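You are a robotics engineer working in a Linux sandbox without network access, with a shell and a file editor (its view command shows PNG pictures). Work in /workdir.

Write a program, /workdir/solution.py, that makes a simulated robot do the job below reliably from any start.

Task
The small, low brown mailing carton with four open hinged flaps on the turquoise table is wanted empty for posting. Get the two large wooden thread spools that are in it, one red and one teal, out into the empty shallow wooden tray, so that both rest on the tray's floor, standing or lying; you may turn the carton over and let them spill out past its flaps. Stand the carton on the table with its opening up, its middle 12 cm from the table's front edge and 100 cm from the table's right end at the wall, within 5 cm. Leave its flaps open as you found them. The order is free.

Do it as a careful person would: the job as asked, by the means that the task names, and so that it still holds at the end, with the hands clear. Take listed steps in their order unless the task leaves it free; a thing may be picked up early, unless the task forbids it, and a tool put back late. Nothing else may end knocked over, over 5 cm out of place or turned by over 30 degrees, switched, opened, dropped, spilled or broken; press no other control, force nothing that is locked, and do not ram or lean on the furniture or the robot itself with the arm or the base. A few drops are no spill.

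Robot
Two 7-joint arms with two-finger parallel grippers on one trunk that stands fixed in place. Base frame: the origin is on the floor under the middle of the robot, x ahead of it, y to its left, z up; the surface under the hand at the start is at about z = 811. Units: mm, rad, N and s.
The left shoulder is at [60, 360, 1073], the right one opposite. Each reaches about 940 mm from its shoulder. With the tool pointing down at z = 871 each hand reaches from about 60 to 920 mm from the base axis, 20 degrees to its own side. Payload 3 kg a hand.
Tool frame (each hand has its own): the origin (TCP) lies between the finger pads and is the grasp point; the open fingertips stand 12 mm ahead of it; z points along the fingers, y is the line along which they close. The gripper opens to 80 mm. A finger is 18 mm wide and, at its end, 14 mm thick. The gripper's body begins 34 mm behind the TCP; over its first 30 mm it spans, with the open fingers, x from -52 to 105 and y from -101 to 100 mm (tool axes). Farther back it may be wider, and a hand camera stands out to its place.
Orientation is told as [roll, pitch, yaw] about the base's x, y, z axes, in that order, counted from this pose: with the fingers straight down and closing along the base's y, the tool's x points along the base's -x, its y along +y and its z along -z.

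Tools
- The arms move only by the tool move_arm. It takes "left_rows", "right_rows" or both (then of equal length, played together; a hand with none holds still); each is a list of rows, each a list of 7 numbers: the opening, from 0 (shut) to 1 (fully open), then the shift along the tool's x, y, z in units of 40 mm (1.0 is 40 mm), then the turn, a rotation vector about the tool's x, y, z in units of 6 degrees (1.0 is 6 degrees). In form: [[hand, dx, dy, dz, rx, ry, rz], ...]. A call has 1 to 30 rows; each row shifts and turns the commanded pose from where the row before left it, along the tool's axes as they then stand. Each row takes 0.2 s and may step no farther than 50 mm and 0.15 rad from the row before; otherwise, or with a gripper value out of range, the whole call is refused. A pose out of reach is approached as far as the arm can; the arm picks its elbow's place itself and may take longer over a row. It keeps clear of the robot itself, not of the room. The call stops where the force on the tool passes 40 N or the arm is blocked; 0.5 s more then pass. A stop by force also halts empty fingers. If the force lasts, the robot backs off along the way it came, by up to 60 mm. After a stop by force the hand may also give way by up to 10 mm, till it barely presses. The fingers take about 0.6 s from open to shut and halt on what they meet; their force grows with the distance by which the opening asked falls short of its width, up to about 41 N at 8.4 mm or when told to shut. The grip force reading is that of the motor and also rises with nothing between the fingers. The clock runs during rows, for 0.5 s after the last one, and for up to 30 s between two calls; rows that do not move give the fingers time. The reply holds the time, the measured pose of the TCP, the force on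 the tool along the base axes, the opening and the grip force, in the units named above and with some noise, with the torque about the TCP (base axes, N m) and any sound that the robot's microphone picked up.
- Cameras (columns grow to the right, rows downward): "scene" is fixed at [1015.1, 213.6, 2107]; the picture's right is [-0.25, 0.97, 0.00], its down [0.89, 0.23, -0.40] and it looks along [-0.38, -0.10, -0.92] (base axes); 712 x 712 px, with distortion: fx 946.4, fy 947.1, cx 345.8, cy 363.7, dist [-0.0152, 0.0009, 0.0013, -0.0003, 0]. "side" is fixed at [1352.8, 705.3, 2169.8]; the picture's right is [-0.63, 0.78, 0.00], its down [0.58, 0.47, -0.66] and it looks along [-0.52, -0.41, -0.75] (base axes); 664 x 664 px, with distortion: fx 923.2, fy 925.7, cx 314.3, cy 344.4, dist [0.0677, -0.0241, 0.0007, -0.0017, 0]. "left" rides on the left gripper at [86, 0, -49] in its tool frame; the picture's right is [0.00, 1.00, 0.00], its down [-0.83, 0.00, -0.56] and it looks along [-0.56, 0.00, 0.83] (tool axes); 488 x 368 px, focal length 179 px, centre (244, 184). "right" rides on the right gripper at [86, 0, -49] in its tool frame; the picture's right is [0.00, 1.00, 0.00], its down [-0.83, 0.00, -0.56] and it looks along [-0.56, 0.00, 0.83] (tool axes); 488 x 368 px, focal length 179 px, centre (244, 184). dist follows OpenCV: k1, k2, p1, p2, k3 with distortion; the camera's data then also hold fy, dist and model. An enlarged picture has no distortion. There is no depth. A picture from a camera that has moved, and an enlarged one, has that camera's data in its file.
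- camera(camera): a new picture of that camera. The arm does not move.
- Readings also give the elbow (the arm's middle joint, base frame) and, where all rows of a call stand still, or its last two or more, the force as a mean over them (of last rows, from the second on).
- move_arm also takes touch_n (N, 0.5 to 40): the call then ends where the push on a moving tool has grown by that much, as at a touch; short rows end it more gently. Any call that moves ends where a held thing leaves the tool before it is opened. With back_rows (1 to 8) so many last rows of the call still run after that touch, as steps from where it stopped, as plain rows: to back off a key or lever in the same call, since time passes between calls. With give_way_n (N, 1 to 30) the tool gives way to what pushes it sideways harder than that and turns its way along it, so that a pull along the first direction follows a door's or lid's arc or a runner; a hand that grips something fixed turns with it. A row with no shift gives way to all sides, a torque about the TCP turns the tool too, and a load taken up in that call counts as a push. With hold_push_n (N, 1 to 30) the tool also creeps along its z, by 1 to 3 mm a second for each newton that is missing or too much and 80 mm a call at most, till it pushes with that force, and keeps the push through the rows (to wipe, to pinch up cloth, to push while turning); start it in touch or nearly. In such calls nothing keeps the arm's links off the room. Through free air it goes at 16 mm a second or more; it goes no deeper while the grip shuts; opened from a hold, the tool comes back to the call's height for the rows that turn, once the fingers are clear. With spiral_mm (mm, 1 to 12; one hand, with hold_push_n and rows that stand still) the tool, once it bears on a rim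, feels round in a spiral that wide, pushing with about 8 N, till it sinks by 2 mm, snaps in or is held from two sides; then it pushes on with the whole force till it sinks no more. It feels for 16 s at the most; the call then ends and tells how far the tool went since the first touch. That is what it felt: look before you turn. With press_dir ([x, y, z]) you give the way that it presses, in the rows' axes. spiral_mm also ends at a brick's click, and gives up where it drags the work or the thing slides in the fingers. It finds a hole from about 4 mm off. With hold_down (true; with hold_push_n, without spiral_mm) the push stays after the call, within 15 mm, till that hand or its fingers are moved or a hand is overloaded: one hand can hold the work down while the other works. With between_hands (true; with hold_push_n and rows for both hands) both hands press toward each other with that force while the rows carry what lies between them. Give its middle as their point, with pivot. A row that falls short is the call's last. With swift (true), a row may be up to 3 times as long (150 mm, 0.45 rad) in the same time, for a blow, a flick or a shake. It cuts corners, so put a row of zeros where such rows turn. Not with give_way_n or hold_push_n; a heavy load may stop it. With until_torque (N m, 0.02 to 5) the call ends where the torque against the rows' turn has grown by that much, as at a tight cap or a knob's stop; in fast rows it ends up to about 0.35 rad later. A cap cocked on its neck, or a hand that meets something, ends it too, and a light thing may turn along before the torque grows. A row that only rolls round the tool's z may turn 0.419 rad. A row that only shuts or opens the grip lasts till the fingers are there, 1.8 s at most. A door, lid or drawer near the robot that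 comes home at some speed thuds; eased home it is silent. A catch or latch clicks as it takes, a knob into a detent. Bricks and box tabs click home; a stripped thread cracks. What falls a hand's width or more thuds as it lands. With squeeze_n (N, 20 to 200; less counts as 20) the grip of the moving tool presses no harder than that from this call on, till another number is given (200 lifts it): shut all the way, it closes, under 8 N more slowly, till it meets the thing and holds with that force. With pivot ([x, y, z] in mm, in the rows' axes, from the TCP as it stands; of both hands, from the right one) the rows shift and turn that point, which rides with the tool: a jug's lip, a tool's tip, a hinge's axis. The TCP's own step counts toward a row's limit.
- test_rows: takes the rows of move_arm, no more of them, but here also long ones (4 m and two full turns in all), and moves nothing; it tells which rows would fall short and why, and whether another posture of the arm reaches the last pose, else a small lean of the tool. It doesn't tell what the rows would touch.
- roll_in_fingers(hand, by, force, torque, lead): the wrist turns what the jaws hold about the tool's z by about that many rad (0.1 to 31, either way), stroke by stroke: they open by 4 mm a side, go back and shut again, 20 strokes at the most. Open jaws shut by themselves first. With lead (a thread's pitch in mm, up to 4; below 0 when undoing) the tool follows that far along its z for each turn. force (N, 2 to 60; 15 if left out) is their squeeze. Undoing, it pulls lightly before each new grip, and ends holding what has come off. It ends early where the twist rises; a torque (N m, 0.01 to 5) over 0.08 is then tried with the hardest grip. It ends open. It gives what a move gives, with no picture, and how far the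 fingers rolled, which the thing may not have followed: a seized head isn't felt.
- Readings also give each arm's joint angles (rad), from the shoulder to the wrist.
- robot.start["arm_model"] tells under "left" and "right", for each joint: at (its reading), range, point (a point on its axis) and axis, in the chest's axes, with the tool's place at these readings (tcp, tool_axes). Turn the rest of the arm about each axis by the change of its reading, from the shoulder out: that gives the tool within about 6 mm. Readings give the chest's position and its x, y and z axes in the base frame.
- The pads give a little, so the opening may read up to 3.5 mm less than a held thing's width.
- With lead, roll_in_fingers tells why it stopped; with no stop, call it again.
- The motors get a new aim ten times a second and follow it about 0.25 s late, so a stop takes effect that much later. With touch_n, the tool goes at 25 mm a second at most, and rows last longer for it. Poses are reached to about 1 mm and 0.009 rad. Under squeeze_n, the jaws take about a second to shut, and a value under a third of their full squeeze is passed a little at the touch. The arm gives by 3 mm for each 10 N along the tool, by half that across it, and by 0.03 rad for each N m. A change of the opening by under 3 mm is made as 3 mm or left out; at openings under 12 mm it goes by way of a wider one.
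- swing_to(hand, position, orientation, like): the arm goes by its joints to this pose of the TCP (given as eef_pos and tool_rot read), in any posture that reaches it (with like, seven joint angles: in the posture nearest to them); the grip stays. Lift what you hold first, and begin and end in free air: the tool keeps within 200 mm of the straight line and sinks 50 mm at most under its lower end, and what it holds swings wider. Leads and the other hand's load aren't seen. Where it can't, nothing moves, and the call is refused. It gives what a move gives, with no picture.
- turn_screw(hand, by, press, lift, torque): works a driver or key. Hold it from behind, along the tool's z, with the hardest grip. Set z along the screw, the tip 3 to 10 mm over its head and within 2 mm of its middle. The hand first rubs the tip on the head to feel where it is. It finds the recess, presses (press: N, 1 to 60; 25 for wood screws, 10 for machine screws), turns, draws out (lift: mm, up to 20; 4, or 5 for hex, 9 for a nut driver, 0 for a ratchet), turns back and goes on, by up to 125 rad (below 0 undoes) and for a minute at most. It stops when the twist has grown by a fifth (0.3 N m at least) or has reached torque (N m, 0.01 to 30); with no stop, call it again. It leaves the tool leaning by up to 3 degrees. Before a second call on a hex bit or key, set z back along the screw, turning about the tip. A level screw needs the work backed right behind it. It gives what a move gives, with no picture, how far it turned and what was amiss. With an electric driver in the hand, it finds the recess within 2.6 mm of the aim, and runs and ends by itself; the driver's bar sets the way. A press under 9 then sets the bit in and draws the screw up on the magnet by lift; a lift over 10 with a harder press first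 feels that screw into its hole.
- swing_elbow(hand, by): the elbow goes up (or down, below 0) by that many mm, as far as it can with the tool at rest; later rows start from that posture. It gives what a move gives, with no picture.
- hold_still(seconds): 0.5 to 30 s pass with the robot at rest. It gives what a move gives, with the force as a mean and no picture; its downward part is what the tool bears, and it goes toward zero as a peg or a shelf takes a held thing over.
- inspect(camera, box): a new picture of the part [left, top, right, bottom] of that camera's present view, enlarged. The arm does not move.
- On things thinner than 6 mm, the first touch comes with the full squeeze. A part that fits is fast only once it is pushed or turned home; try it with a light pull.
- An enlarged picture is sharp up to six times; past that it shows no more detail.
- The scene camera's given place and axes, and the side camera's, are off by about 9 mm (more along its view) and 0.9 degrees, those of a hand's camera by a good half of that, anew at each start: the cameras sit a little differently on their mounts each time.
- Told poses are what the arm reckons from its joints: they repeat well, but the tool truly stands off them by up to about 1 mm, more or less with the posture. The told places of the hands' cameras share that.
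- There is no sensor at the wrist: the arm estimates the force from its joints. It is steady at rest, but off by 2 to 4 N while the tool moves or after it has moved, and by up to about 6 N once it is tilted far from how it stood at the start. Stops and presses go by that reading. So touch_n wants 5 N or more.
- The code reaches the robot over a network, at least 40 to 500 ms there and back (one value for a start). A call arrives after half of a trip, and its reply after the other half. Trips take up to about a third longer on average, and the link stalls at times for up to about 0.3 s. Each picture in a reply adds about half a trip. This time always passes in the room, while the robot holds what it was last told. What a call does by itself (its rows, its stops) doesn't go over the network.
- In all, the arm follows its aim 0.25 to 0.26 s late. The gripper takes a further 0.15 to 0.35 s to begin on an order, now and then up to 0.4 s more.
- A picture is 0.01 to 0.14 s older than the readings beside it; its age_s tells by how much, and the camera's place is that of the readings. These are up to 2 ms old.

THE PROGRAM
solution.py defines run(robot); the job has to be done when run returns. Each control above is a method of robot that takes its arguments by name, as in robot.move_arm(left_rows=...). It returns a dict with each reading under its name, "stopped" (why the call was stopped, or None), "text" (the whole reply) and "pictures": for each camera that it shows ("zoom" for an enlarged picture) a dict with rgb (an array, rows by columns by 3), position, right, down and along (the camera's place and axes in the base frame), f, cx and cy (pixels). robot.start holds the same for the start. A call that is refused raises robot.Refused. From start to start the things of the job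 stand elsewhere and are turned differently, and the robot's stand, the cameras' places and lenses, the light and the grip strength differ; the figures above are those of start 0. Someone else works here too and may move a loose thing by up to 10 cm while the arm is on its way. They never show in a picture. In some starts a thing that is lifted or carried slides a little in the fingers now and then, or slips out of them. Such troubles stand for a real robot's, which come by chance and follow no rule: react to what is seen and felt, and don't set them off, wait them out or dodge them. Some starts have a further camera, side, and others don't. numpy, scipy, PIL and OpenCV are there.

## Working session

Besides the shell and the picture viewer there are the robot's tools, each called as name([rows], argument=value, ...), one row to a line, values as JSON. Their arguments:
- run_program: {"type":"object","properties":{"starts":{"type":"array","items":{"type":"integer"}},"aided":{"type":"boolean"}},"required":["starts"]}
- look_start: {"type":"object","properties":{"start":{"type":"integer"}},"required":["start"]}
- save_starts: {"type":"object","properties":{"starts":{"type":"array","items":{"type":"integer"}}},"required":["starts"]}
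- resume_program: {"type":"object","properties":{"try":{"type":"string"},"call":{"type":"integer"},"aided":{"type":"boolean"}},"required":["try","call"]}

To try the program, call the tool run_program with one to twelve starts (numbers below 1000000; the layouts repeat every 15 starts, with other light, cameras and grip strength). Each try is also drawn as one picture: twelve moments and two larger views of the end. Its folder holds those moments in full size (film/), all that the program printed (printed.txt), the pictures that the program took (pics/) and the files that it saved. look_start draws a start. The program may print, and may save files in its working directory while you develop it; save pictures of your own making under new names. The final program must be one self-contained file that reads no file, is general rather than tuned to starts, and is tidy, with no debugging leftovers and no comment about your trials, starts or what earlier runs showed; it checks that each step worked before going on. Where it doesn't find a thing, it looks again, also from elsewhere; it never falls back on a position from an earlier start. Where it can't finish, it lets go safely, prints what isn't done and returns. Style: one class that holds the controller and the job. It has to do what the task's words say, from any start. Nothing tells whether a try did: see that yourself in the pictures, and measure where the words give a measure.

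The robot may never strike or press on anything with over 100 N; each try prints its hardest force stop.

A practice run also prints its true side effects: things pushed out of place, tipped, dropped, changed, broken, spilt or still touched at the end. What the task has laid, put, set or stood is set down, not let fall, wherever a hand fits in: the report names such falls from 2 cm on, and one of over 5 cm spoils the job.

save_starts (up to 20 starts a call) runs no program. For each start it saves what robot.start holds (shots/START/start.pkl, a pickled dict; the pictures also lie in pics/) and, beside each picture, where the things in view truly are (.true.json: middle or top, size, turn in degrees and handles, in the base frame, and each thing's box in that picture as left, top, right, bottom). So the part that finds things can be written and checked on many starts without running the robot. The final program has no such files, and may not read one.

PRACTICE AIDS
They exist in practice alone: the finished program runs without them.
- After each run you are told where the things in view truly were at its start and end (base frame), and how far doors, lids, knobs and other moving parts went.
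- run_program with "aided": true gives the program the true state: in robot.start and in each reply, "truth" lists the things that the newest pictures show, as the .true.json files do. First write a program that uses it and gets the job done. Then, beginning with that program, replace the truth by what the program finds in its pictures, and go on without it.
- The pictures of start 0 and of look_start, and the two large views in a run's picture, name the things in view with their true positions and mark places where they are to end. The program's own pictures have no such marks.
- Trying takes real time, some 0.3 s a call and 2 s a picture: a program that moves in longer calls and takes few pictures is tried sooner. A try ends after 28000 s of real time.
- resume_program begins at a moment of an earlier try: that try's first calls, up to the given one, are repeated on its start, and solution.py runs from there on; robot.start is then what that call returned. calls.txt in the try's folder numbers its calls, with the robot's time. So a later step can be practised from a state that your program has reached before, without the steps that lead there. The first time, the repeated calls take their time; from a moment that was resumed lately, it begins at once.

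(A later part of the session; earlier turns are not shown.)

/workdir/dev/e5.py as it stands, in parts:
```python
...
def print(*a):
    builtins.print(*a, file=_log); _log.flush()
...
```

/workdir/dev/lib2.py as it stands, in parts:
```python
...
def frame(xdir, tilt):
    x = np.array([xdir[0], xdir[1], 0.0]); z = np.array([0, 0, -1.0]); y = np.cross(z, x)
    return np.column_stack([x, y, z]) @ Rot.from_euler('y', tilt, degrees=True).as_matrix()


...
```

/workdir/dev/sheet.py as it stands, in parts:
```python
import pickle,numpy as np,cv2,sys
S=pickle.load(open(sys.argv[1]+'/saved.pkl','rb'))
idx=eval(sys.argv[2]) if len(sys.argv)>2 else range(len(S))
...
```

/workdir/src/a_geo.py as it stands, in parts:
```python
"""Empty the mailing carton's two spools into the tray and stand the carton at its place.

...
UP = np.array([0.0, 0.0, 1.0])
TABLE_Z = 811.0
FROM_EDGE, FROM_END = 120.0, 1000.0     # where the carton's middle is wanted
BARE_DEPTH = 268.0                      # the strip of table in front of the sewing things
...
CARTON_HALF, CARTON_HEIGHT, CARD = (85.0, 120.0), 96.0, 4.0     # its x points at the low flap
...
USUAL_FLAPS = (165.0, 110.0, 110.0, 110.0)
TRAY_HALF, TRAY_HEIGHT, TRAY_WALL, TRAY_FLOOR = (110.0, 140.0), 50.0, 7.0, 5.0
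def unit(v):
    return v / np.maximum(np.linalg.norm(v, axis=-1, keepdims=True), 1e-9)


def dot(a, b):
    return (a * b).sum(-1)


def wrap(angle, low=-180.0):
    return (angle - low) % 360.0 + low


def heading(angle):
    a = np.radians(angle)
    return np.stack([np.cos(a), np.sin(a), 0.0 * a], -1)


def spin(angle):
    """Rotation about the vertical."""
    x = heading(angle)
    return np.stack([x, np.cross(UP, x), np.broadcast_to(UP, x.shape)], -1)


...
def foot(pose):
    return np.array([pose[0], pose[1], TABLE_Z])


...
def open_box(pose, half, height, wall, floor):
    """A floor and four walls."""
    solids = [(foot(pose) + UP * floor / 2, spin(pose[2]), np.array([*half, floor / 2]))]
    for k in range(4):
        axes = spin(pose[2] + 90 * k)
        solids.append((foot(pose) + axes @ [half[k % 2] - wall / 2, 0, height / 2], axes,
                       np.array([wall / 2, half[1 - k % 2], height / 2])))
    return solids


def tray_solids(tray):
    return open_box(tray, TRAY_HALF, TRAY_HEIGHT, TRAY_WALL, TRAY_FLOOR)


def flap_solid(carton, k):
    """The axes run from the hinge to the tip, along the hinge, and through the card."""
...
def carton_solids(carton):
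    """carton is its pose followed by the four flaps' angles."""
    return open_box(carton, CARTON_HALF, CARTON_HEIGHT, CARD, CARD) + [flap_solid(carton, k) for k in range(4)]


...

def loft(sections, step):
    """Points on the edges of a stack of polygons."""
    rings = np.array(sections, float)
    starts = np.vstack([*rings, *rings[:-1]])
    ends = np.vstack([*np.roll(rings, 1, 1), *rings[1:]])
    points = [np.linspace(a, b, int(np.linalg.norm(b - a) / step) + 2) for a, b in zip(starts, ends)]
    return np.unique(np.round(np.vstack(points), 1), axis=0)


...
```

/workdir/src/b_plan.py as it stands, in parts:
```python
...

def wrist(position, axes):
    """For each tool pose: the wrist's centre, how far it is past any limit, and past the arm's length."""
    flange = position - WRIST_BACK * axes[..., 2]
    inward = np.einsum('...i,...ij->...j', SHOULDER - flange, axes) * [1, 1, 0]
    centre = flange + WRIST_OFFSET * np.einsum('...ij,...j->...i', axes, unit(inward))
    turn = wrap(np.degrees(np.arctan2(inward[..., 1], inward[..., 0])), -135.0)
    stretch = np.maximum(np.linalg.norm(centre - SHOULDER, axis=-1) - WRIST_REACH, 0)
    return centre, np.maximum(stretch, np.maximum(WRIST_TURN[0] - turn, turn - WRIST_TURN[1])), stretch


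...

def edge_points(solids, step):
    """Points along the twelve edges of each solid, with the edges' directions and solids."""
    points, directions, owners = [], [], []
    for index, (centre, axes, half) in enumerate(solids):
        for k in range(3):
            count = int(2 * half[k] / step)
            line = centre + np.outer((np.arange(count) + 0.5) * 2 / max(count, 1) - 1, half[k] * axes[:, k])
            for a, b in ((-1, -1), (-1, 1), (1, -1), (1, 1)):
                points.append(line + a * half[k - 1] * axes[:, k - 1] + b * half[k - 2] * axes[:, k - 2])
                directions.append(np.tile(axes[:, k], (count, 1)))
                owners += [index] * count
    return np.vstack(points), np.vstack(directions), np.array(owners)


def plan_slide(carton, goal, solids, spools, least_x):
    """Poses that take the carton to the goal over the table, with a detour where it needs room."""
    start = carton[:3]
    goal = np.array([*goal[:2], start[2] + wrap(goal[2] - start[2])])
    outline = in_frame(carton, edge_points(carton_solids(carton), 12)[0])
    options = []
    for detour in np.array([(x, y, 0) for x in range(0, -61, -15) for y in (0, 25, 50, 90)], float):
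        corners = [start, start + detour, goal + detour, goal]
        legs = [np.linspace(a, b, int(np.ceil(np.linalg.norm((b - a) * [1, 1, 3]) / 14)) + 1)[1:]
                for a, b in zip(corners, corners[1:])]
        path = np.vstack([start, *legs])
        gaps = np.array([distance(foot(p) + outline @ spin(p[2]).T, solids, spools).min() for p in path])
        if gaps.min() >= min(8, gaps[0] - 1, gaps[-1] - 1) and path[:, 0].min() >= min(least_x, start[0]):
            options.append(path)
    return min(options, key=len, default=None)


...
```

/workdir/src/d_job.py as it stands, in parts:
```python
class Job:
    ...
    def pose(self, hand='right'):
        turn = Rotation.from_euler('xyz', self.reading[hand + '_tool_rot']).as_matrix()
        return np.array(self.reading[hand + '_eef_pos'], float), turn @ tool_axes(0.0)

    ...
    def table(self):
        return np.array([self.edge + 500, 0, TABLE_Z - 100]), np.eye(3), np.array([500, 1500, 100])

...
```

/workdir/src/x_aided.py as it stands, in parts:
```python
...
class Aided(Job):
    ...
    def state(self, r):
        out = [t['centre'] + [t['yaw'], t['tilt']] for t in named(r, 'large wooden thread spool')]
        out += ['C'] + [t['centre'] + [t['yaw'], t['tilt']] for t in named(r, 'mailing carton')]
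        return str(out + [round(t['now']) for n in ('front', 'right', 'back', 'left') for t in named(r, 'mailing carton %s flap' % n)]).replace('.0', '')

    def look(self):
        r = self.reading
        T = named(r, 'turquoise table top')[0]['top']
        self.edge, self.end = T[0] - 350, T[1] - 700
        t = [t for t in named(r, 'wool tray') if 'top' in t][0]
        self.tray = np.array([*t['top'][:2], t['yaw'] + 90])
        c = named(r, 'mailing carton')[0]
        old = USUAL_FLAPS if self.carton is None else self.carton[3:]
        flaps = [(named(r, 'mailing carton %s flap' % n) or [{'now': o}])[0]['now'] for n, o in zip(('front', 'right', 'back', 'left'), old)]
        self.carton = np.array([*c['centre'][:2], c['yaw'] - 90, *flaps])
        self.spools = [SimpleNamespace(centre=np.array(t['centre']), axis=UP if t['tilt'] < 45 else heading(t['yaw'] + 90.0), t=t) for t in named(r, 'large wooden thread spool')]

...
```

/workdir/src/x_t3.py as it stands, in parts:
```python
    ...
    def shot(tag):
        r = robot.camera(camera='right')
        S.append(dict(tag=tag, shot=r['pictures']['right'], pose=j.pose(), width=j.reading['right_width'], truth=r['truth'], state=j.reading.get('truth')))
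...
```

View /workdir/view/v.png

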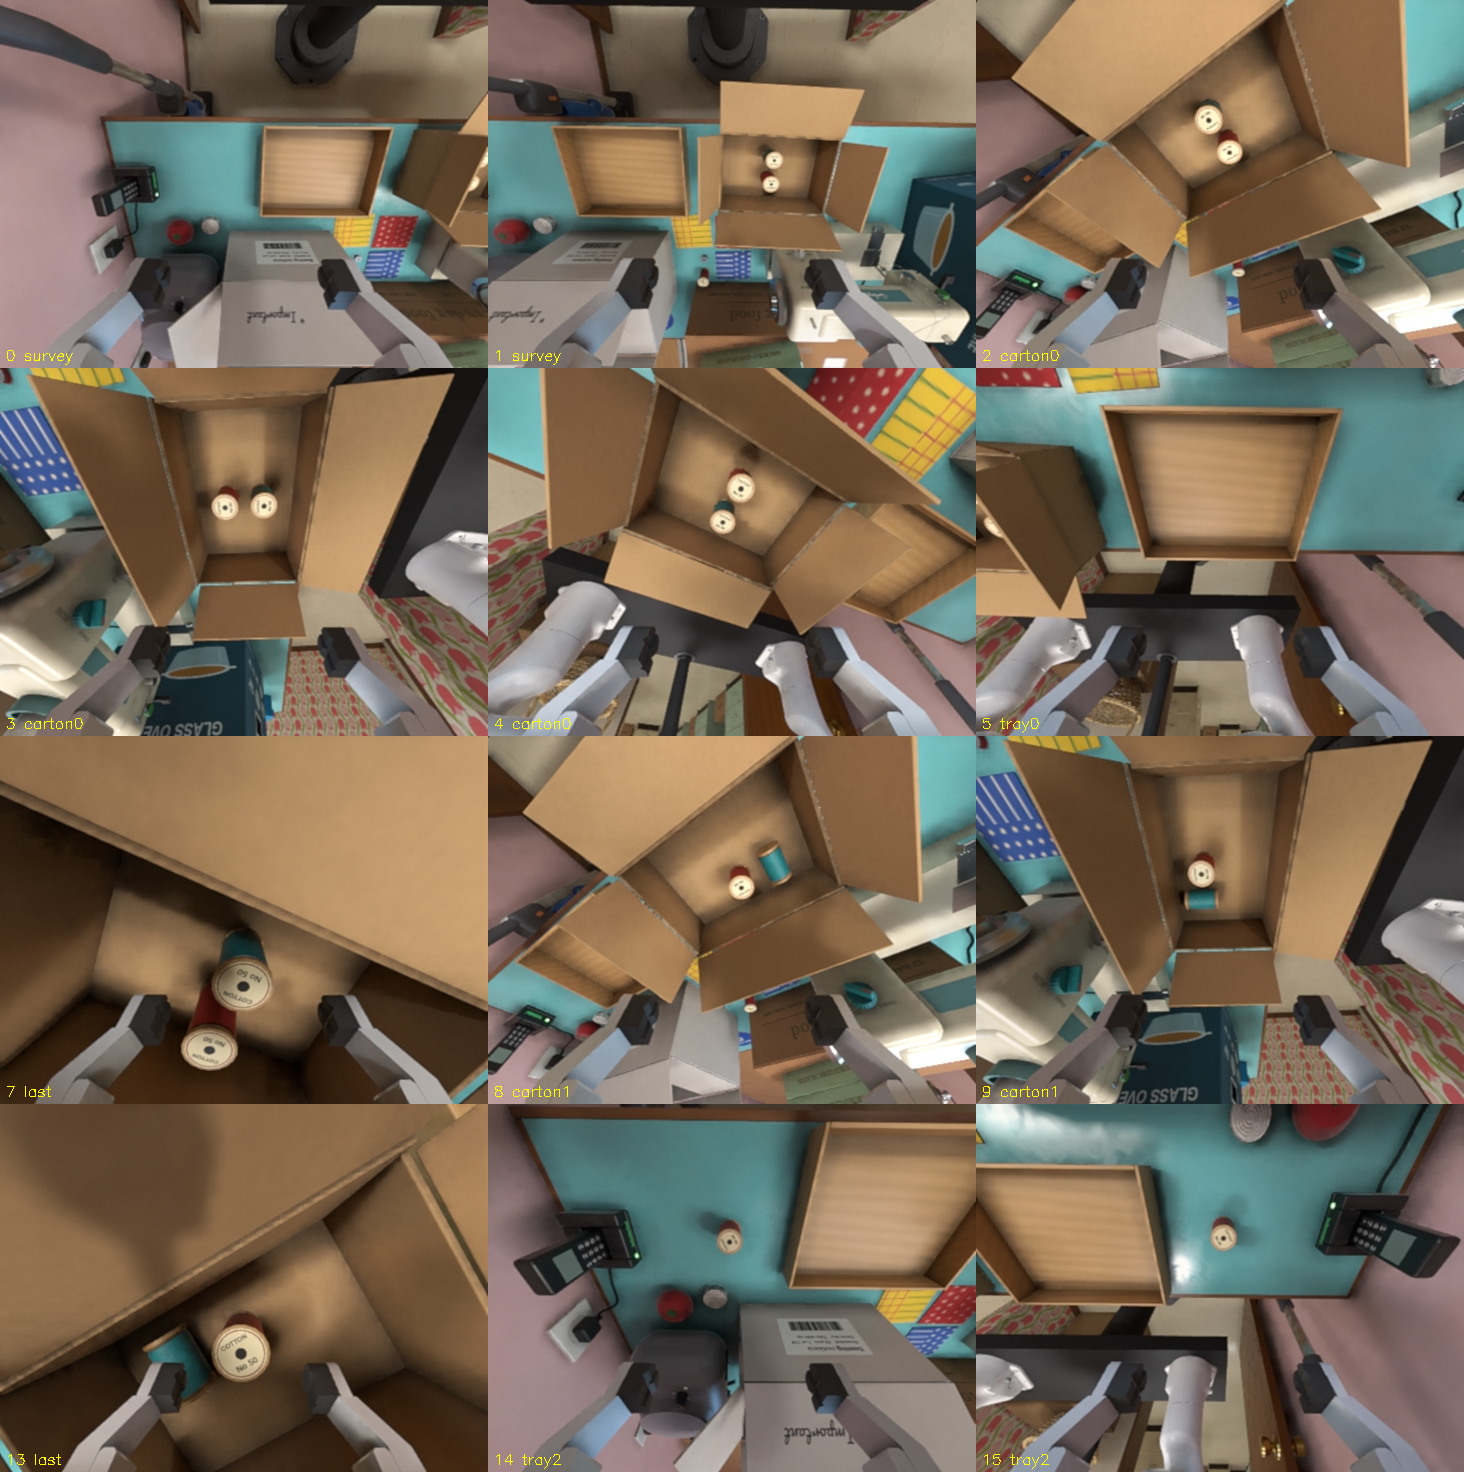

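```bash
cd /workdir && python3 - <<'E'
import pickle,glob
for s in (0,3,7,12,19):
    d=pickle.load(open('shots/%d/start.pkl'%s,'rb')); p=d['pictures']['right']; print({k:v for k,v in p.items() if k!='rgb'}, p['rgb'].shape, p['rgb'].dtype)
E
python3 - <<'E'
import re
s=open('/workdir/src/a_geo.py').read()
s=s.replace("solids = [(foot(pose) + UP * floor / 2, spin(pose[2]), np.array([*half, floor / 2]))]","solids = [(foot(pose) + UP * floor / 2, spin(pose[2]), np.array([half[0] - wall, half[1] - wall, floor / 2]))]")
s=s.replace('''def tray_solids(tray):''','''def table_solids(table):
    """The table's pose is that of its front right corner. A wooden band runs round its inlay."""
    half = np.array([350.0, 800.0, 15.0])
    centre = foot(table) + spin(table[2]) @ (half * [1, 1, -1])
    return [(centre, spin(table[2]), half - [inset, inset, 0]) for inset in (0.0, TABLE_BAND)]


def tray_solids(tray):''')
s=s.replace("TABLE_Z = 811.0\n","TABLE_Z, TABLE_BAND = 811.0, 10.0\n")
s+='''

def hand_solids(position, axes, opening):
    """The parts of the hand that stand in its camera's view."""
    parts = [((0, side * (opening / 2 + 8), 2), (11, 10, 12)) for side in (-1, 1)]
    parts += [((0, side * (opening / 2 + 16), -22), (13, 14, 14)) for side in (-1, 1)] + [((0, 0, -50), (22, 103, 18))]
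    return [(position + axes @ centre, axes, np.array(half, float)) for centre, half in parts]
'''
open('/workdir/src/a_geo.py','w').write(s)
E
cat > src/c_see.py <<'E'
def blur(image, sigma):
    return cv2.GaussianBlur(image, (0, 0), sigma)


def make_view(shot, hand):
    """A picture with its camera, and its edges as vectors at twice the angle of their normals."""
    rgb = shot['rgb'].astype(np.float32)
    logs = np.log(blur(rgb, 0.5) + 12)
    squared = ((cv2.Sobel(logs, -1, 1, 0) + 1j * cv2.Sobel(logs, -1, 0, 1)) ** 2).sum(2) / 64
    squared /= blur(np.abs(squared), 2.5) + 0.0006
    return SimpleNamespace(
        rgb=rgb, edges=np.dstack([squared.real, squared.imag]), hand=hand,
        told=(np.array(shot['position']), np.column_stack([shot['right'], shot['down'], shot['along']])),
        f=float(shot['f']), middle=np.float32([shot['cx'], shot['cy']]) - 0.5)


def mounted(view, mount):
    """The view as seen from where the camera truly sits: mount is its shift and turn."""
    position, axes = view.told
    turn = Rotation.from_rotvec(mount[3:], degrees=True).as_matrix()
    return SimpleNamespace(**{**vars(view), 'position': position + axes @ mount[:3], 'axes': axes @ turn})


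def project(view, points):
    local = (points - view.position.astype(points.dtype)) @ view.axes.astype(points.dtype)
    return view.f * local[..., :2] / np.maximum(local[..., 2:], 1) + view.middle


def sample(image, pixels):
    """The picture's values at the pixels, and zero outside it."""
    flat = np.zeros((-(-pixels.size // 2048) * 1024, 2), np.float32)
    flat[:pixels.size // 2] = pixels.reshape(-1, 2)
    values = cv2.remap(image, flat.reshape(-1, 1024, 2), None, cv2.INTER_LINEAR)
    return values.reshape(len(flat), -1)[:pixels.size // 2].reshape(pixels.shape[:-1] + image.shape[2:])


def first_hit(origin, rays, solids, inset=0.0):
    """How many times its length each ray goes before it meets a solid."""
    flat = np.ascontiguousarray(rays.reshape(-1, 3).T, np.float32)
    nearest = np.full(flat.shape[1], np.inf, np.float32)
    for centre, axes, half in solids:
        rate = 1 / (np.float32(axes.T) @ flat + np.float32(1e-9))
        middle, spread = np.float32((centre - origin) @ axes)[:, None] * rate, np.float32(half - inset)[:, None] * np.abs(rate)
        enter, leave = (middle - spread).max(0), (middle + spread).min(0)
        nearest = np.where((enter < leave) & (leave > 0), np.minimum(nearest, enter), nearest)
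    return nearest.reshape(rays.shape[:-1])


def in_sight(view, points, solids):
    inside = (np.abs(project(view, points) - view.middle) < view.middle - 3).all(-1)
    return inside & (first_hit(view.position, points - view.position, [*solids, *view.hand], 0.6) > 1)


def edge_normals(view, points, directions):
    """Where points on edges fall in the picture, and the edges' normals there."""
    pixels = project(view, points)
    return pixels, unit(project(view, points + directions) - pixels)[..., ::-1] * np.float32([1, -1])


def edge_strength(edges, pixels, normals):
    value, x, y = sample(edges, pixels), normals[..., 0], normals[..., 1]
    return value[..., 0] * (x * x - y * y) + value[..., 1] * 2 * x * y


def edge_support(views, solids, others, sigma=1.5):
    """How strongly the pictures show the solids' edges, on the mean over those in sight, and their count."""
    points, directions = edge_points(solids, 8)
    found = np.concatenate([
        edge_strength(blur(view.edges, sigma), *edge_normals(view, points, directions))[in_sight(view, points, [*solids, *others])]
        for view in views])
    return found.sum() / (len(found) + 20), len(found)


def search_pose(views, solids_at, places, headings):
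    """The pose at which a thing's outline, as it shows from above, best matches the edges."""
    solids = solids_at(np.zeros(3))
    points, directions = edge_points(solids, 45)
    above = np.array([0, 0, TABLE_Z + 400])
    shown = first_hit(above, points - above, solids, 0.6) > 1
    scores = np.zeros((len(headings), len(places)))
    for view in views:
        edges = blur(view.edges, 3.5)
        for score, turn in zip(scores, spin(headings)):
            moved = np.float32(points[shown] @ turn.T) + np.float32(places * [1, 1, 0])[:, None]
            score += edge_strength(edges, *edge_normals(view, moved, np.float32(directions[shown] @ turn.T))).mean(1)
    k, i = np.unravel_index(scores.argmax(), scores.shape)
    return np.array([*places[i, :2], headings[k]])


def grid(pose, xs, ys):
    """Points on the table, laid out in the pose's frame."""
    return foot(pose) + np.stack(np.meshgrid(xs, ys, [0], indexing='ij'), -1).reshape(-1, 3) @ spin(pose[2]).T


MOUNT, TABLE, TRAY, CARTON = slice(0, 6), slice(6, 9), slice(9, 12), slice(12, 19)
MOUNT_ERROR = np.array([5, 5, 5, 0.5, 0.5, 0.5])


def scene_solids(scene):
    return table_solids(scene[TABLE]) + tray_solids(scene[TRAY]) + carton_solids(scene[CARTON])


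def fit_scene(views, scene, free, widths):
    """Draw the modelled edges onto the pictures' edges, looking less and less far for them.

    scene holds the camera's mount and the table's, the tray's and the carton's states.
    """
    free = np.concatenate([np.arange(len(scene))[part] for part in free])
    nudges = 0.05 * np.eye(len(scene))[free]
    stiffness = np.r_[30 / MOUNT_ERROR ** 2, np.zeros(len(scene) - 6)][free]
    for width in widths:
        solids = scene_solids(scene)
        points, directions = edge_points(solids, 12)
        nudged = [edge_points(scene_solids(scene + nudge), 12)[0] if nudge[6:].any() else points for nudge in nudges]
        normal, push = np.diag(stiffness + 0.05), -stiffness * scene[free]
        offsets = np.linspace(-2.5, 2.5, 31) * width
        for told in views:
            view = mounted(told, scene[MOUNT])
            seen = in_sight(view, points, solids) & (points[:, 2] > TABLE_Z - 1)
            pixels, normals = edge_normals(view, points[seen], directions[seen])
            across = pixels[:, None] + offsets[:, None] * normals[:, None]
            pull = np.maximum(edge_strength(view.edges, across, normals[:, None]), 0) ** 1.5 * np.exp(-(offsets / width) ** 2 / 2)
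            total = pull.sum(1) + 1e-6
            trust = total * width / (total * width + 8)
            slopes = np.array([dot(project(mounted(told, (scene + nudge)[MOUNT]), moved[seen]) - pixels, normals)
                               for nudge, moved in zip(nudges, nudged)]) / 0.05
            normal += slopes * trust @ slopes.T
            push += slopes * trust @ (pull @ offsets / total)
        scene = scene + 1.3 * np.linalg.solve(normal, push) @ nudges / 0.05
    return scene


def scan_flaps(views, carton):
    """Try each flap at every angle."""
    carton, angles = carton.copy(), np.arange(20.0, 175.0, 3.0)
    edges = [blur(view.edges, 2.0) for view in views]
    for k in range(4):
        rest = [solid for i, solid in enumerate(carton_solids(carton)) if i != 5 + k]
        scores = []
        for carton[3 + k] in angles:
            flap = flap_solid(carton, k)
            points, directions = edge_points([flap], 10)
            scores.append(sum(edge_strength(e, *edge_normals(view, points, directions)) @ in_sight(view, points, [flap, *rest])
                              for view, e in zip(views, edges)))
        carton[3 + k] = angles[np.argmax(scores)]
    return carton


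def find_table(views):
    """The front right corner of the largest turquoise patch at the table's height."""
    xs, ys = np.arange(250.0, 1000.0, 4.0), np.arange(-1100.0, 500.0, 4.0)
    points = grid(np.zeros(3), xs, ys)
    turquoise = np.zeros(len(points), bool)
    for view in views:
        red, green, blue = sample(view.rgb, project(view, points)).T
        turquoise |= (green > 1.2 * red + 5) & (np.abs(blue - green) < 0.2 * green) & in_sight(view, points, [])
    patches = ndimage.binary_opening(turquoise.reshape(len(xs), len(ys)), iterations=2)
    labels, count = ndimage.label(patches)
    if not count:
        return None
    rows, columns = np.nonzero(labels == 1 + np.bincount(labels[patches] - 1).argmax())
    return np.array([np.percentile(xs[rows], 0.5) - TABLE_BAND, np.percentile(ys[columns], 0.3) - TABLE_BAND, 0.0])
E
python3 - <<'E'
s=open('/workdir/src/b_plan.py').read()
a=s.index('def edge_points'); b=s.index('def plan_slide')
s=s[:a]+s[b:]
s=s.replace("edge_points(carton_solids(carton), 12)[0]","edge_points(carton_solids(carton), 12)[0]")
open('/workdir/src/b_plan.py','w').write(s)
g=open('/workdir/src/a_geo.py').read()
g=g.replace('def loft(','''def edge_points(solids, step):
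    """Points along the longer edges of each solid, and the edges' directions."""
    points, directions = [], []
    for centre, axes, half in solids:
        for k in range(3):
            count = int(2 * half[k] / step)
            line = np.outer((np.arange(count) + 0.5) * 2 / max(count, 1) - 1, half[k] * axes[:, k])
            corners = np.array([(-1, -1), (-1, 1), (1, -1), (1, 1)]) @ (half * axes).T[[k - 1, k - 2]]
            points.append((centre + corners[:, None] + line).reshape(-1, 3))
            directions.append(np.tile(axes[:, k], (4 * count, 1)))
    return np.vstack(points), np.vstack(directions)


def loft(''')
open('/workdir/src/a_geo.py','w').write(g)
E
cat > dev/see.py <<'E'
import pickle,sys,time
for f in ('a_geo','b_plan','c_see'): exec(open('/workdir/src/%s.py'%f).read())
np.set_printoptions(precision=1, suppress=True, linewidth=200)
def load(d):
    S=pickle.load(open(d+'/saved.pkl','rb'))
    for s in S: s['view']=make_view(s['shot'],hand_solids(*s['pose'],s['width']))
    return S
def truth(S,i):
    out={}
    for s in S[:i+1]:
        for t in (s['state'] or [])+s['truth']:
            if t['name']=='turquoise table top': out['table']=[t['top'][0]-350,t['top'][1]-700,0]
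            if t['name']=='wool tray' and 'top' in t: out['tray']=[*t['top'][:2],t['yaw']+90]
            if t['name']=='mailing carton': out['c']=[*t['centre'][:2],t['yaw']-90]
            for k,n in enumerate(('front','right','back','left')):
                if t['name']=='mailing carton %s flap'%n: out[k]=t['now']
    sp=[t for t in S[i]['truth'] if t['name']=='large wooden thread spool']
    return np.r_[np.zeros(6),out['table'],out['tray'],out['c'],[out.get(k,110) for k in range(4)]],sp
def diff(a,b):
    d=a-b; d[[8,14]]=wrap(d[[8,14]]); d[11]=(d[11]+90)%180-90; return d
def draw(views,scene,name='view/v.png',extra=None,scale=1):
    ims=[]
    solids=scene_solids(scene); P,D=edge_points(solids,5)
    for v in views:
        v=mounted(v,scene[MOUNT]); im=cv2.resize(v.rgb[...,::-1].astype(np.uint8),None,fx=scale,fy=scale,interpolation=cv2.INTER_CUBIC)
        for pts,col in [(P[in_sight(v,P,solids)&(P[:,2]>810)],(0,255,0)),(edge_points(v.hand,2)[0],(255,0,255))]+([(extra,(255,255,0))] if extra is not None else []):
            for x,y in (project(v,pts)+.5)*scale-.5:
                if 0<=x<im.shape[1]-1 and 0<=y<im.shape[0]-1: im[int(round(y)),int(round(x))]=col
        ims.append(im)
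    n=3 if scale==1 else 2
    while len(ims)%n: ims.append(ims[0]*0)
    cv2.imwrite(name,np.vstack([np.hstack(ims[i:i+n]) for i in range(0,len(ims),n)]))
def survey(S):
    t=time.time()
    V=[s['view'] for s in S[:7]]
    scene=np.zeros(19); W=[mounted(v,scene[MOUNT]) for v in V]
    scene[TABLE]=find_table(W[:2])
    places=grid(scene[TABLE],np.arange(50,230,12),np.arange(130,1150,12))
    scene[TRAY]=search_pose(W[:2],tray_solids,places,np.arange(-90,90,6.))
    scene[CARTON]=[*search_pose(W[:2],lambda p:carton_solids([*p,*USUAL_FLAPS]),places,np.arange(0,360,6.)),*USUAL_FLAPS]
    T=truth(S,6)[0]
    print('coarse',diff(scene,T)[6:15],round(time.time()-t,1))
    scene=fit_scene(V[:2],scene,[TABLE,TRAY,slice(12,15)],[6,5,4,3,2])
    scene=fit_scene(V,scene,[slice(0,15)],[8,6,6,5,4,3,3,2])
    scene[CARTON]=scan_flaps([mounted(v,scene[MOUNT]) for v in V[2:5]],scene[CARTON])
    scene=fit_scene(V,scene,[slice(0,19)],[3,2,2,1.5,1.5,1.2,1.2,1.2])
    d=diff(scene,T); W=[mounted(v,scene[MOUNT]) for v in V]
    print('fit mount',np.round(d[:6],2).tolist(),d[6:9],d[9:12],d[12:],round(time.time()-t,1),'support',
          np.round([edge_support(W,f,scene_solids(scene))[0] for f in (tray_solids(scene[TRAY]),carton_solids(scene[CARTON]))],2).tolist())
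    return scene
if __name__=='__main__':
    for d in sys.argv[1:]:
        S=load(d); scene=survey(S); pickle.dump(scene,open(d+'/scene.pkl','wb'))
    draw([S[i]['view'] for i in (1,2,3,5)],scene,scale=2)
E
export OMP_NUM_THREADS=1; python3 dev/see.py runs/014_start*
```

```text
{'position': array([ 411.7, -154. , 1210.3]), 'right': array([0.0026, 1.    , 0.001 ]), 'down': array([ 0.8275, -0.0028,  0.5615]), 'along': array([ 5.615e-01, -6.000e-04, -8.275e-01]), 'f': 179.2, 'cx': 244.0, 'cy': 184.0, 'age_s': 0.037} (368, 488, 3) uint8
{'position': array([ 493.1, -182.1, 1186. ]), 'right': array([0.0035, 1.    , 0.0037]), 'down': array([ 0.8252, -0.005 ,  0.5648]), 'along': array([ 0.5648,  0.0011, -0.8252]), 'f': 179.2, 'cx': 244.0, 'cy': 184.0, 'age_s': 0.017} (368, 488, 3) uint8
{'position': array([ 550.5, -164.2, 1228.4]), 'right': array([-7.0e-04,  1.0e+00, -1.1e-03]), 'down': array([0.8281, 0.0012, 0.5606]), 'along': array([ 5.606e-01, -4.000e-04, -8.281e-01]), 'f': 179.2, 'cx': 244.0, 'cy': 184.0, 'age_s': 0.032} (368, 488, 3) uint8
{'position': array([ 533.7, -305.4, 1189.5]), 'right': array([ 0.0024,  1.    , -0.0044]), 'down': array([8.275e-01, 5.000e-04, 5.615e-01]), 'along': array([ 0.5615, -0.0049, -0.8275]), 'f': 179.2, 'cx': 244.0, 'cy': 184.0, 'age_s': 0.029} (368, 488, 3) uint8
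{'position': array([ 452. , -143.9, 1193. ]), 'right': array([-6.e-04,  1.e+00,  2.e-03]), 'down': array([ 8.270e-01, -7.000e-04,  5.622e-01]), 'along': array([ 0.5622,  0.002 , -0.827 ]), 'f': 179.2, 'cx': 244.0, 'cy': 184.0, 'age_s': 0.027} (368, 488, 3) uint8
coarse [  -2.   12.    0.   -5.   -4.    0.  -16. -324. -179.] 1.5
fit mount [-4.54, -0.34, -5.25, -0.85, -0.12, -0.92] [ 2.5 -7.6  0.2] [-1.8 -6.4  0.2] [ -10.6 -298.9 -178.7  -57.4   45.4  -24.1   44.2] 2.5 support [0.66, 0.37]
coarse [-2. 10.  0. -5. -6.  0. -6. -3.  2.] 1.6
fit mount [1.16, 1.96, -3.87, -0.46, 0.21, 0.22] [-2.4  3.3  0.1] [-1.4 -0.8  0.3] [-0.9 -0.7  0.4  0.3 -0.7  0.5 -0.4] 2.6 support [0.83, 0.96]
coarse [   0.   12.    0.   -3.   -4.    0.  -26. -372. -180.] 1.7
fit mount [-7.88, -1.69, -12.46, -1.18, 0.03, 0.52] [ -7.8 -13.7  -0.4] [-7.5 -8.7  1.5] [ -12.7 -364.4 -179.4  -96.8  -27.2  -25.4  -55.4] 2.6 support [0.53, 0.23]
coarse [   4.    8.    0.    1.    4.    0.   -8. -316.    2.] 1.6
fit mount [-4.59, -1.54, -0.9, -0.22, 0.44, -0.55] [-0.1 -0.7  0. ] [-0.7  0.4 -0.1] [ -10.  -306.9    4.  -129.2  -89.6   -1.1   56.7] 2.6 support [0.75, 0.27]
coarse [   0.    4.    0.   -3.    0.    0.  -17. -357.  -89.] 1.6
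fit mount [-5.36, 1.04, -8.52, -0.23, -0.16, 0.17] [ -4.1 -16.7   0. ] [-16.8  -4.6  -3. ] [ -14.  -357.8  -88.7  -74.2   35.8  -81.2  -51.6] 2.5 support [0.32, 0.21]
coarse [ 0. 14.  0. -3. -2.  0.  2.  4.  0.] 1.6
fit mount [-4.69, -4.72, 5.13, -0.66, -0.26, 0.04] [-1.6  0.5 -0. ] [ 0.1 -0.6 -0. ] [ 0.4 -0.6 -0.  -0.6  0.5  0.4 -1.1] 2.7 support [0.85, 0.91]
```

```bash
cd /workdir && cat > dev/t1.py <<'E'
exec(open('/workdir/dev/see.py').read().split("if __name__")[0])
def maps(views, solids_at, places, headings, sigma, power):
    solids = solids_at(np.zeros(3))
    points, directions = edge_points(solids, 45)
    above = np.array([0, 0, TABLE_Z + 400])
    shown = first_hit(above, points - above, solids, 0.6) > 1
    scores = np.zeros((len(headings), len(places))); cnt=scores+20
    for view in views:
        edges = blur(view.edges, sigma)
        for score, c, turn in zip(scores, cnt, spin(headings)):
            moved = np.float32(points[shown] @ turn.T) + np.float32(places * [1, 1, 0])[:, None]
            e=edge_strength(edges, *edge_normals(view, moved, np.float32(directions[shown] @ turn.T)))
            score += np.clip(e,-0.1,power).sum(1); c+=(e!=0).sum(1)
    return scores/cnt
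for d in sys.argv[1:]:
    S=load(d); T=truth(S,6)[0]
    W=[mounted(s['view'],np.zeros(6)) for s in S[:2]]
    places=grid(T[TABLE],np.arange(50,230,10),np.arange(130,1150,10))
    for sigma,power in ((3.5,9),(2.5,.4),(2,.3)):
        out=[]
        for f,h,tr in ((tray_solids,np.arange(-90,90,5.),T[TRAY]),(lambda p:carton_solids([*p,*USUAL_FLAPS]),np.arange(0,360,5.),T[CARTON])):
            m=maps(W,f,places,h,sigma,power).max(0)
            dist=np.linalg.norm(places[:,:2]-tr[:2],axis=1)
            out+=[m[dist<20].max(),m[(dist>30)&(dist<150)].max(),m[dist>150].max()]
        print(d,sigma,np.round(out,3).tolist())
E
export OMP_NUM_THREADS=1; python3 dev/t1.py runs/014_start*
```

```text
runs/014_start0 3.5 [0.58, 0.487, 0.376, 0.402, 0.3, 0.409]
runs/014_start0 2.5 [0.3, 0.256, 0.231, 0.271, 0.203, 0.238]
runs/014_start0 2 [0.223, 0.19, 0.176, 0.205, 0.15, 0.18]
runs/014_start1 3.5 [0.482, 0.421, 0.36, 0.432, 0.32, 0.398]
runs/014_start1 2.5 [0.266, 0.231, 0.237, 0.299, 0.218, 0.235]
runs/014_start1 2 [0.2, 0.175, 0.181, 0.224, 0.162, 0.178]
runs/014_start2 3.5 [0.59, 0.483, 0.355, 0.413, 0.252, 0.409]
runs/014_start2 2.5 [0.327, 0.281, 0.222, 0.265, 0.18, 0.223]
runs/014_start2 2 [0.246, 0.211, 0.162, 0.2, 0.137, 0.17]
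runs/014_start3 3.5 [0.65, 0.491, 0.356, 0.447, 0.291, 0.445]
runs/014_start3 2.5 [0.336, 0.276, 0.224, 0.288, 0.194, 0.242]
runs/014_start3 2 [0.253, 0.208, 0.168, 0.215, 0.147, 0.184]
runs/014_start5 3.5 [0.593, 0.49, 0.354, 0.355, 0.259, 0.428]
runs/014_start5 2.5 [0.328, 0.269, 0.223, 0.25, 0.189, 0.228]
runs/014_start5 2 [0.247, 0.201, 0.167, 0.188, 0.146, 0.175]
runs/014_start8 3.5 [0.568, 0.451, 0.361, 0.432, 0.291, 0.41]
runs/014_start8 2.5 [0.318, 0.266, 0.238, 0.291, 0.194, 0.221]
runs/014_start8 2 [0.238, 0.2, 0.183, 0.219, 0.146, 0.168]
```

```bash
cd /workdir && python3 - <<'E'
s=open('src/c_see.py').read()
a=s.index('def search_pose'); b=s.index('def grid')
s=s[:a]+'''def match_outline(views, solids, places, headings):
    """For each place: the pose there at which the solids' outline matches the edges best, and how well."""
    points, directions = edge_points(solids, 45)
    above = np.array([0, 0, TABLE_Z + 400])
    shown = first_hit(above, points - above, solids, 0.6) > 1
    totals, counts = np.zeros((2, len(headings), len(places)))
    for view in views:
        edges = blur(view.edges, 2.5)
        for total, count, turn in zip(totals, counts, spin(headings)):
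            moved = np.float32(points[shown] @ turn.T) + np.float32(places * [1, 1, 0])[:, None]
            strength = edge_strength(edges, *edge_normals(view, moved, np.float32(directions[shown] @ turn.T)))
            total += np.clip(strength, -0.1, 0.4).sum(1)
            count += (strength != 0).sum(1)
    scores = totals / (counts + 20)
    return np.column_stack([places[:, :2], headings[scores.argmax(0)]]), scores.max(0)


def find_tray_and_carton(views, table):
    places = grid(table, np.arange(50, 230, 10), np.arange(130, 1150, 10))
    trays, tray_scores = match_outline(views, tray_solids(np.zeros(3)), places, np.arange(-90.0, 90.0, 5.0))
    cartons, carton_scores = match_outline(views, carton_solids([0, 0, 0, *USUAL_FLAPS]), places, np.arange(0.0, 360.0, 5.0))
    apart = np.linalg.norm(places[:, None] - places, axis=-1) > min(TRAY_HALF) + min(CARTON_HALF)
    i, k = np.unravel_index(((tray_scores[:, None] + carton_scores) * apart).argmax(), apart.shape)
    return trays[i], np.array([*cartons[k], *USUAL_FLAPS])


'''+s[b:]
open('src/c_see.py','w').write(s)
s=open('dev/see.py').read()
a=s.index("    places=grid"); b=s.index("    T=truth(S,6)")
s=s[:a]+"    scene[TRAY],scene[CARTON]=find_tray_and_carton(W[:2],scene[TABLE])\n"+s[b:]
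open('dev/see.py','w').write(s)
E
export OMP_NUM_THREADS=1; python3 dev/see.py runs/014_start*
```

```text
coarse [-2. 12.  0.  3.  2.  0.  6. -6.  1.] 2.9
fit mount [3.12, -1.49, -1.33, -0.24, -0.31, -0.62] [-2.   4.8 -0. ] [-0.5  0.3 -0.1] [ 0.2 -0.6 -0.  -0.9  0.5  0.2 -1.5] 3.9 support [0.91, 0.92]
coarse [ -2.  10.   0.  -7. -10.   0.  -6.  -3.   2.] 2.9
fit mount [1.16, 1.96, -3.87, -0.46, 0.21, 0.22] [-2.4  3.3  0.1] [-1.4 -0.8  0.3] [-0.9 -0.7  0.4  0.3 -0.7  0.5 -0.4] 3.9 support [0.83, 0.96]
coarse [ 0. 12.  0. -5.  2.  0.  0. -4.  0.] 2.9
fit mount [1.54, -1.78, -3.17, -0.58, 0.16, 0.09] [-1.8  7.5  0. ] [-1.6  1.5 -0.1] [-0.5  0.3 -0.1 -1.   0.3 -0.3 -1.2] 3.9 support [0.88, 0.94]
coarse [ 4.  8.  0. -1. -2.  0.  4.  4.  2.] 2.9
fit mount [-0.71, -8.82, 4.15, -0.63, 0.28, -0.58] [-0.9  5.9  0. ] [-0.9  1.1  0. ] [-0.5  0.4  0.1 -2.1  0.8  0.2 -0.6] 3.9 support [0.91, 0.9]
coarse [0. 4. 0. 5. 4. 0. 7. 7. 1.] 2.9
fit mount [-3.37, -1.76, 10.18, -0.24, -0.13, -0.27] [-0.9  3.9  0.1] [ 0.1  0.6 -0. ] [-0.1  0.1 -0.3 -0.3 -1.   0.4 -0.4] 3.9 support [0.87, 0.88]
coarse [ 0. 14.  0.  5.  4.  0.  0.  4.  0.] 2.9
fit mount [-4.69, -4.72, 5.13, -0.66, -0.26, 0.04] [-1.6  0.5 -0. ] [ 0.1 -0.6 -0. ] [ 0.4 -0.6 -0.  -0.6  0.5  0.4 -1.1] 3.8 support [0.85, 0.91]
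```

View /workdir/view/v.png

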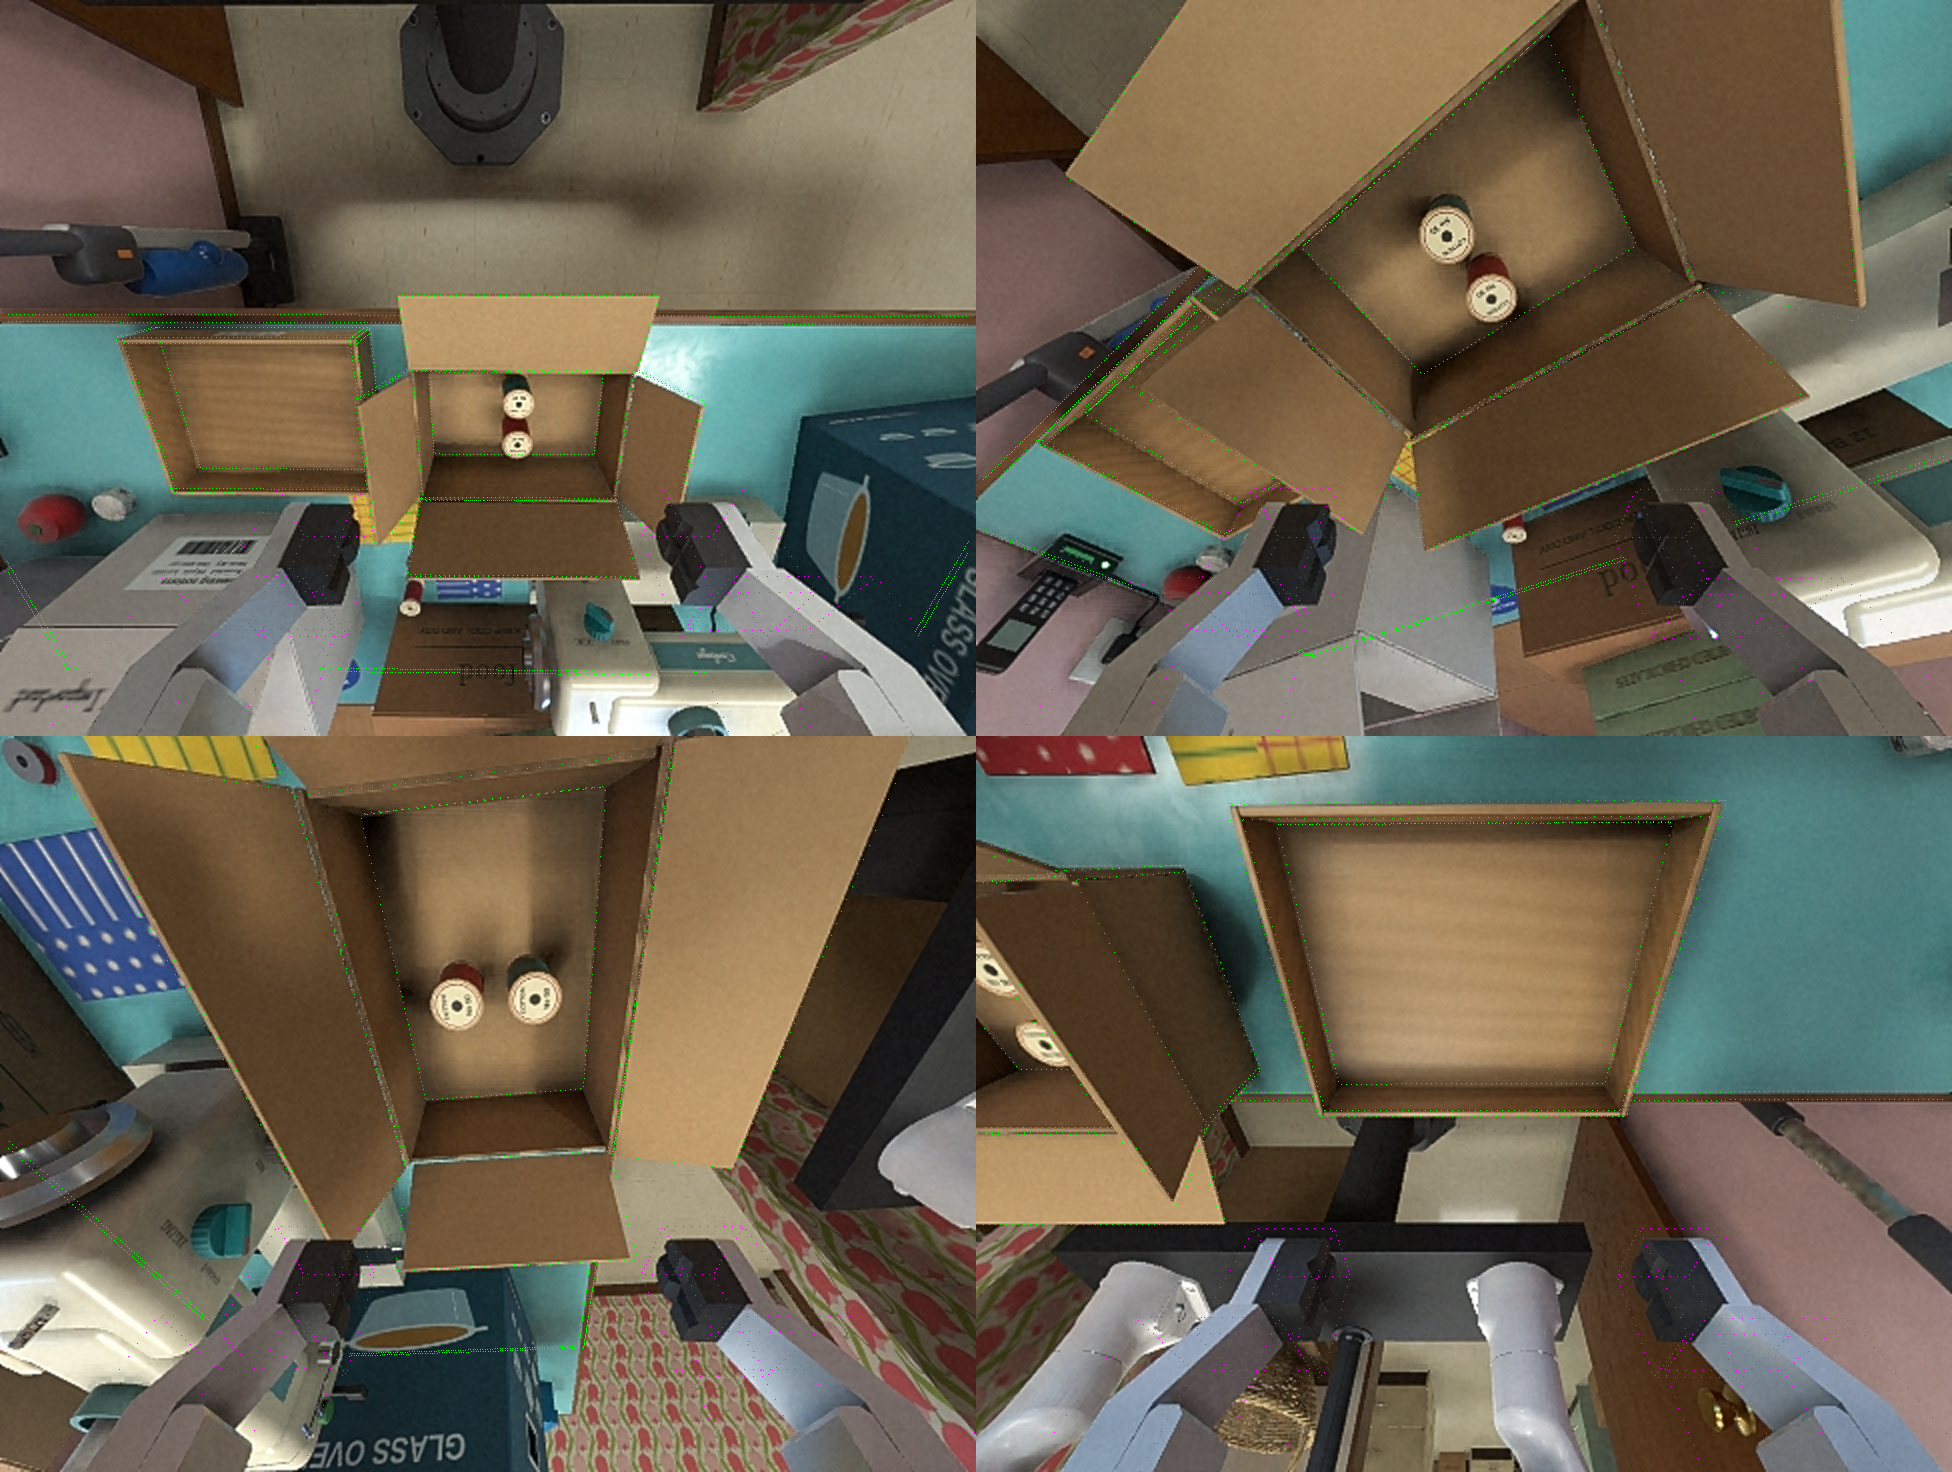

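```bash
cd /workdir && cat > dev/t2.py <<'E'
exec(open('/workdir/dev/see.py').read().split("if __name__")[0])
def sp_of(t): return SimpleNamespace(centre=np.array(t['centre'],float),axis=UP if t['tilt']<45 else heading(t['yaw']+90.))
tiles=[]
for d in sys.argv[1:]:
    S=load(d); sc=pickle.load(open(d+'/scene.pkl','rb')); row=[]
    for i,s in enumerate(S):
        if s['tag'] not in ('carton1','carton2','tray2','last'): continue
        v=mounted(s['view'],sc[MOUNT]); T,sp=truth(S,i)
        for t in sp:
            c=np.array(t['centre'],float)
            if not in_sight(v,c[None]+[0,0,18],scene_solids(sc))[0] or np.linalg.norm(c-v.position)>360: continue
            x,y=project(v,c[None])[0]; r=int(50*v.f/((c-v.position)@v.axes[:,2]))
            im=cv2.resize(cv2.getRectSubPix(v.rgb,(2*r,2*r),(float(x),float(y))),(100,100),interpolation=cv2.INTER_CUBIC).clip(0,255)
            L=np.log(blur(im,1.)+6); rg=L[...,0]-L[...,1]; gb=L[...,1]-L[...,2]
            red=np.clip((rg-gb-0.15)/0.4,0,1); teal=np.clip((0.1-rg)/0.25,0,1)
            row.append(np.vstack([im,np.dstack([red,teal,teal])*255]))
    row=row[::max(len(row)//17,1)][-17:]
    tiles.append(np.hstack(row+[row[0]*0]*(17-len(row))))
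cv2.imwrite('view/v.png',np.vstack(tiles)[...,::-1])
E
python3 dev/t2.py runs/014_start*
```

```text
[ WARN:0@1.579] global loadsave.cpp:1063 imwrite_ Unsupported depth image for selected encoder is fallbacked to CV_8U.
```

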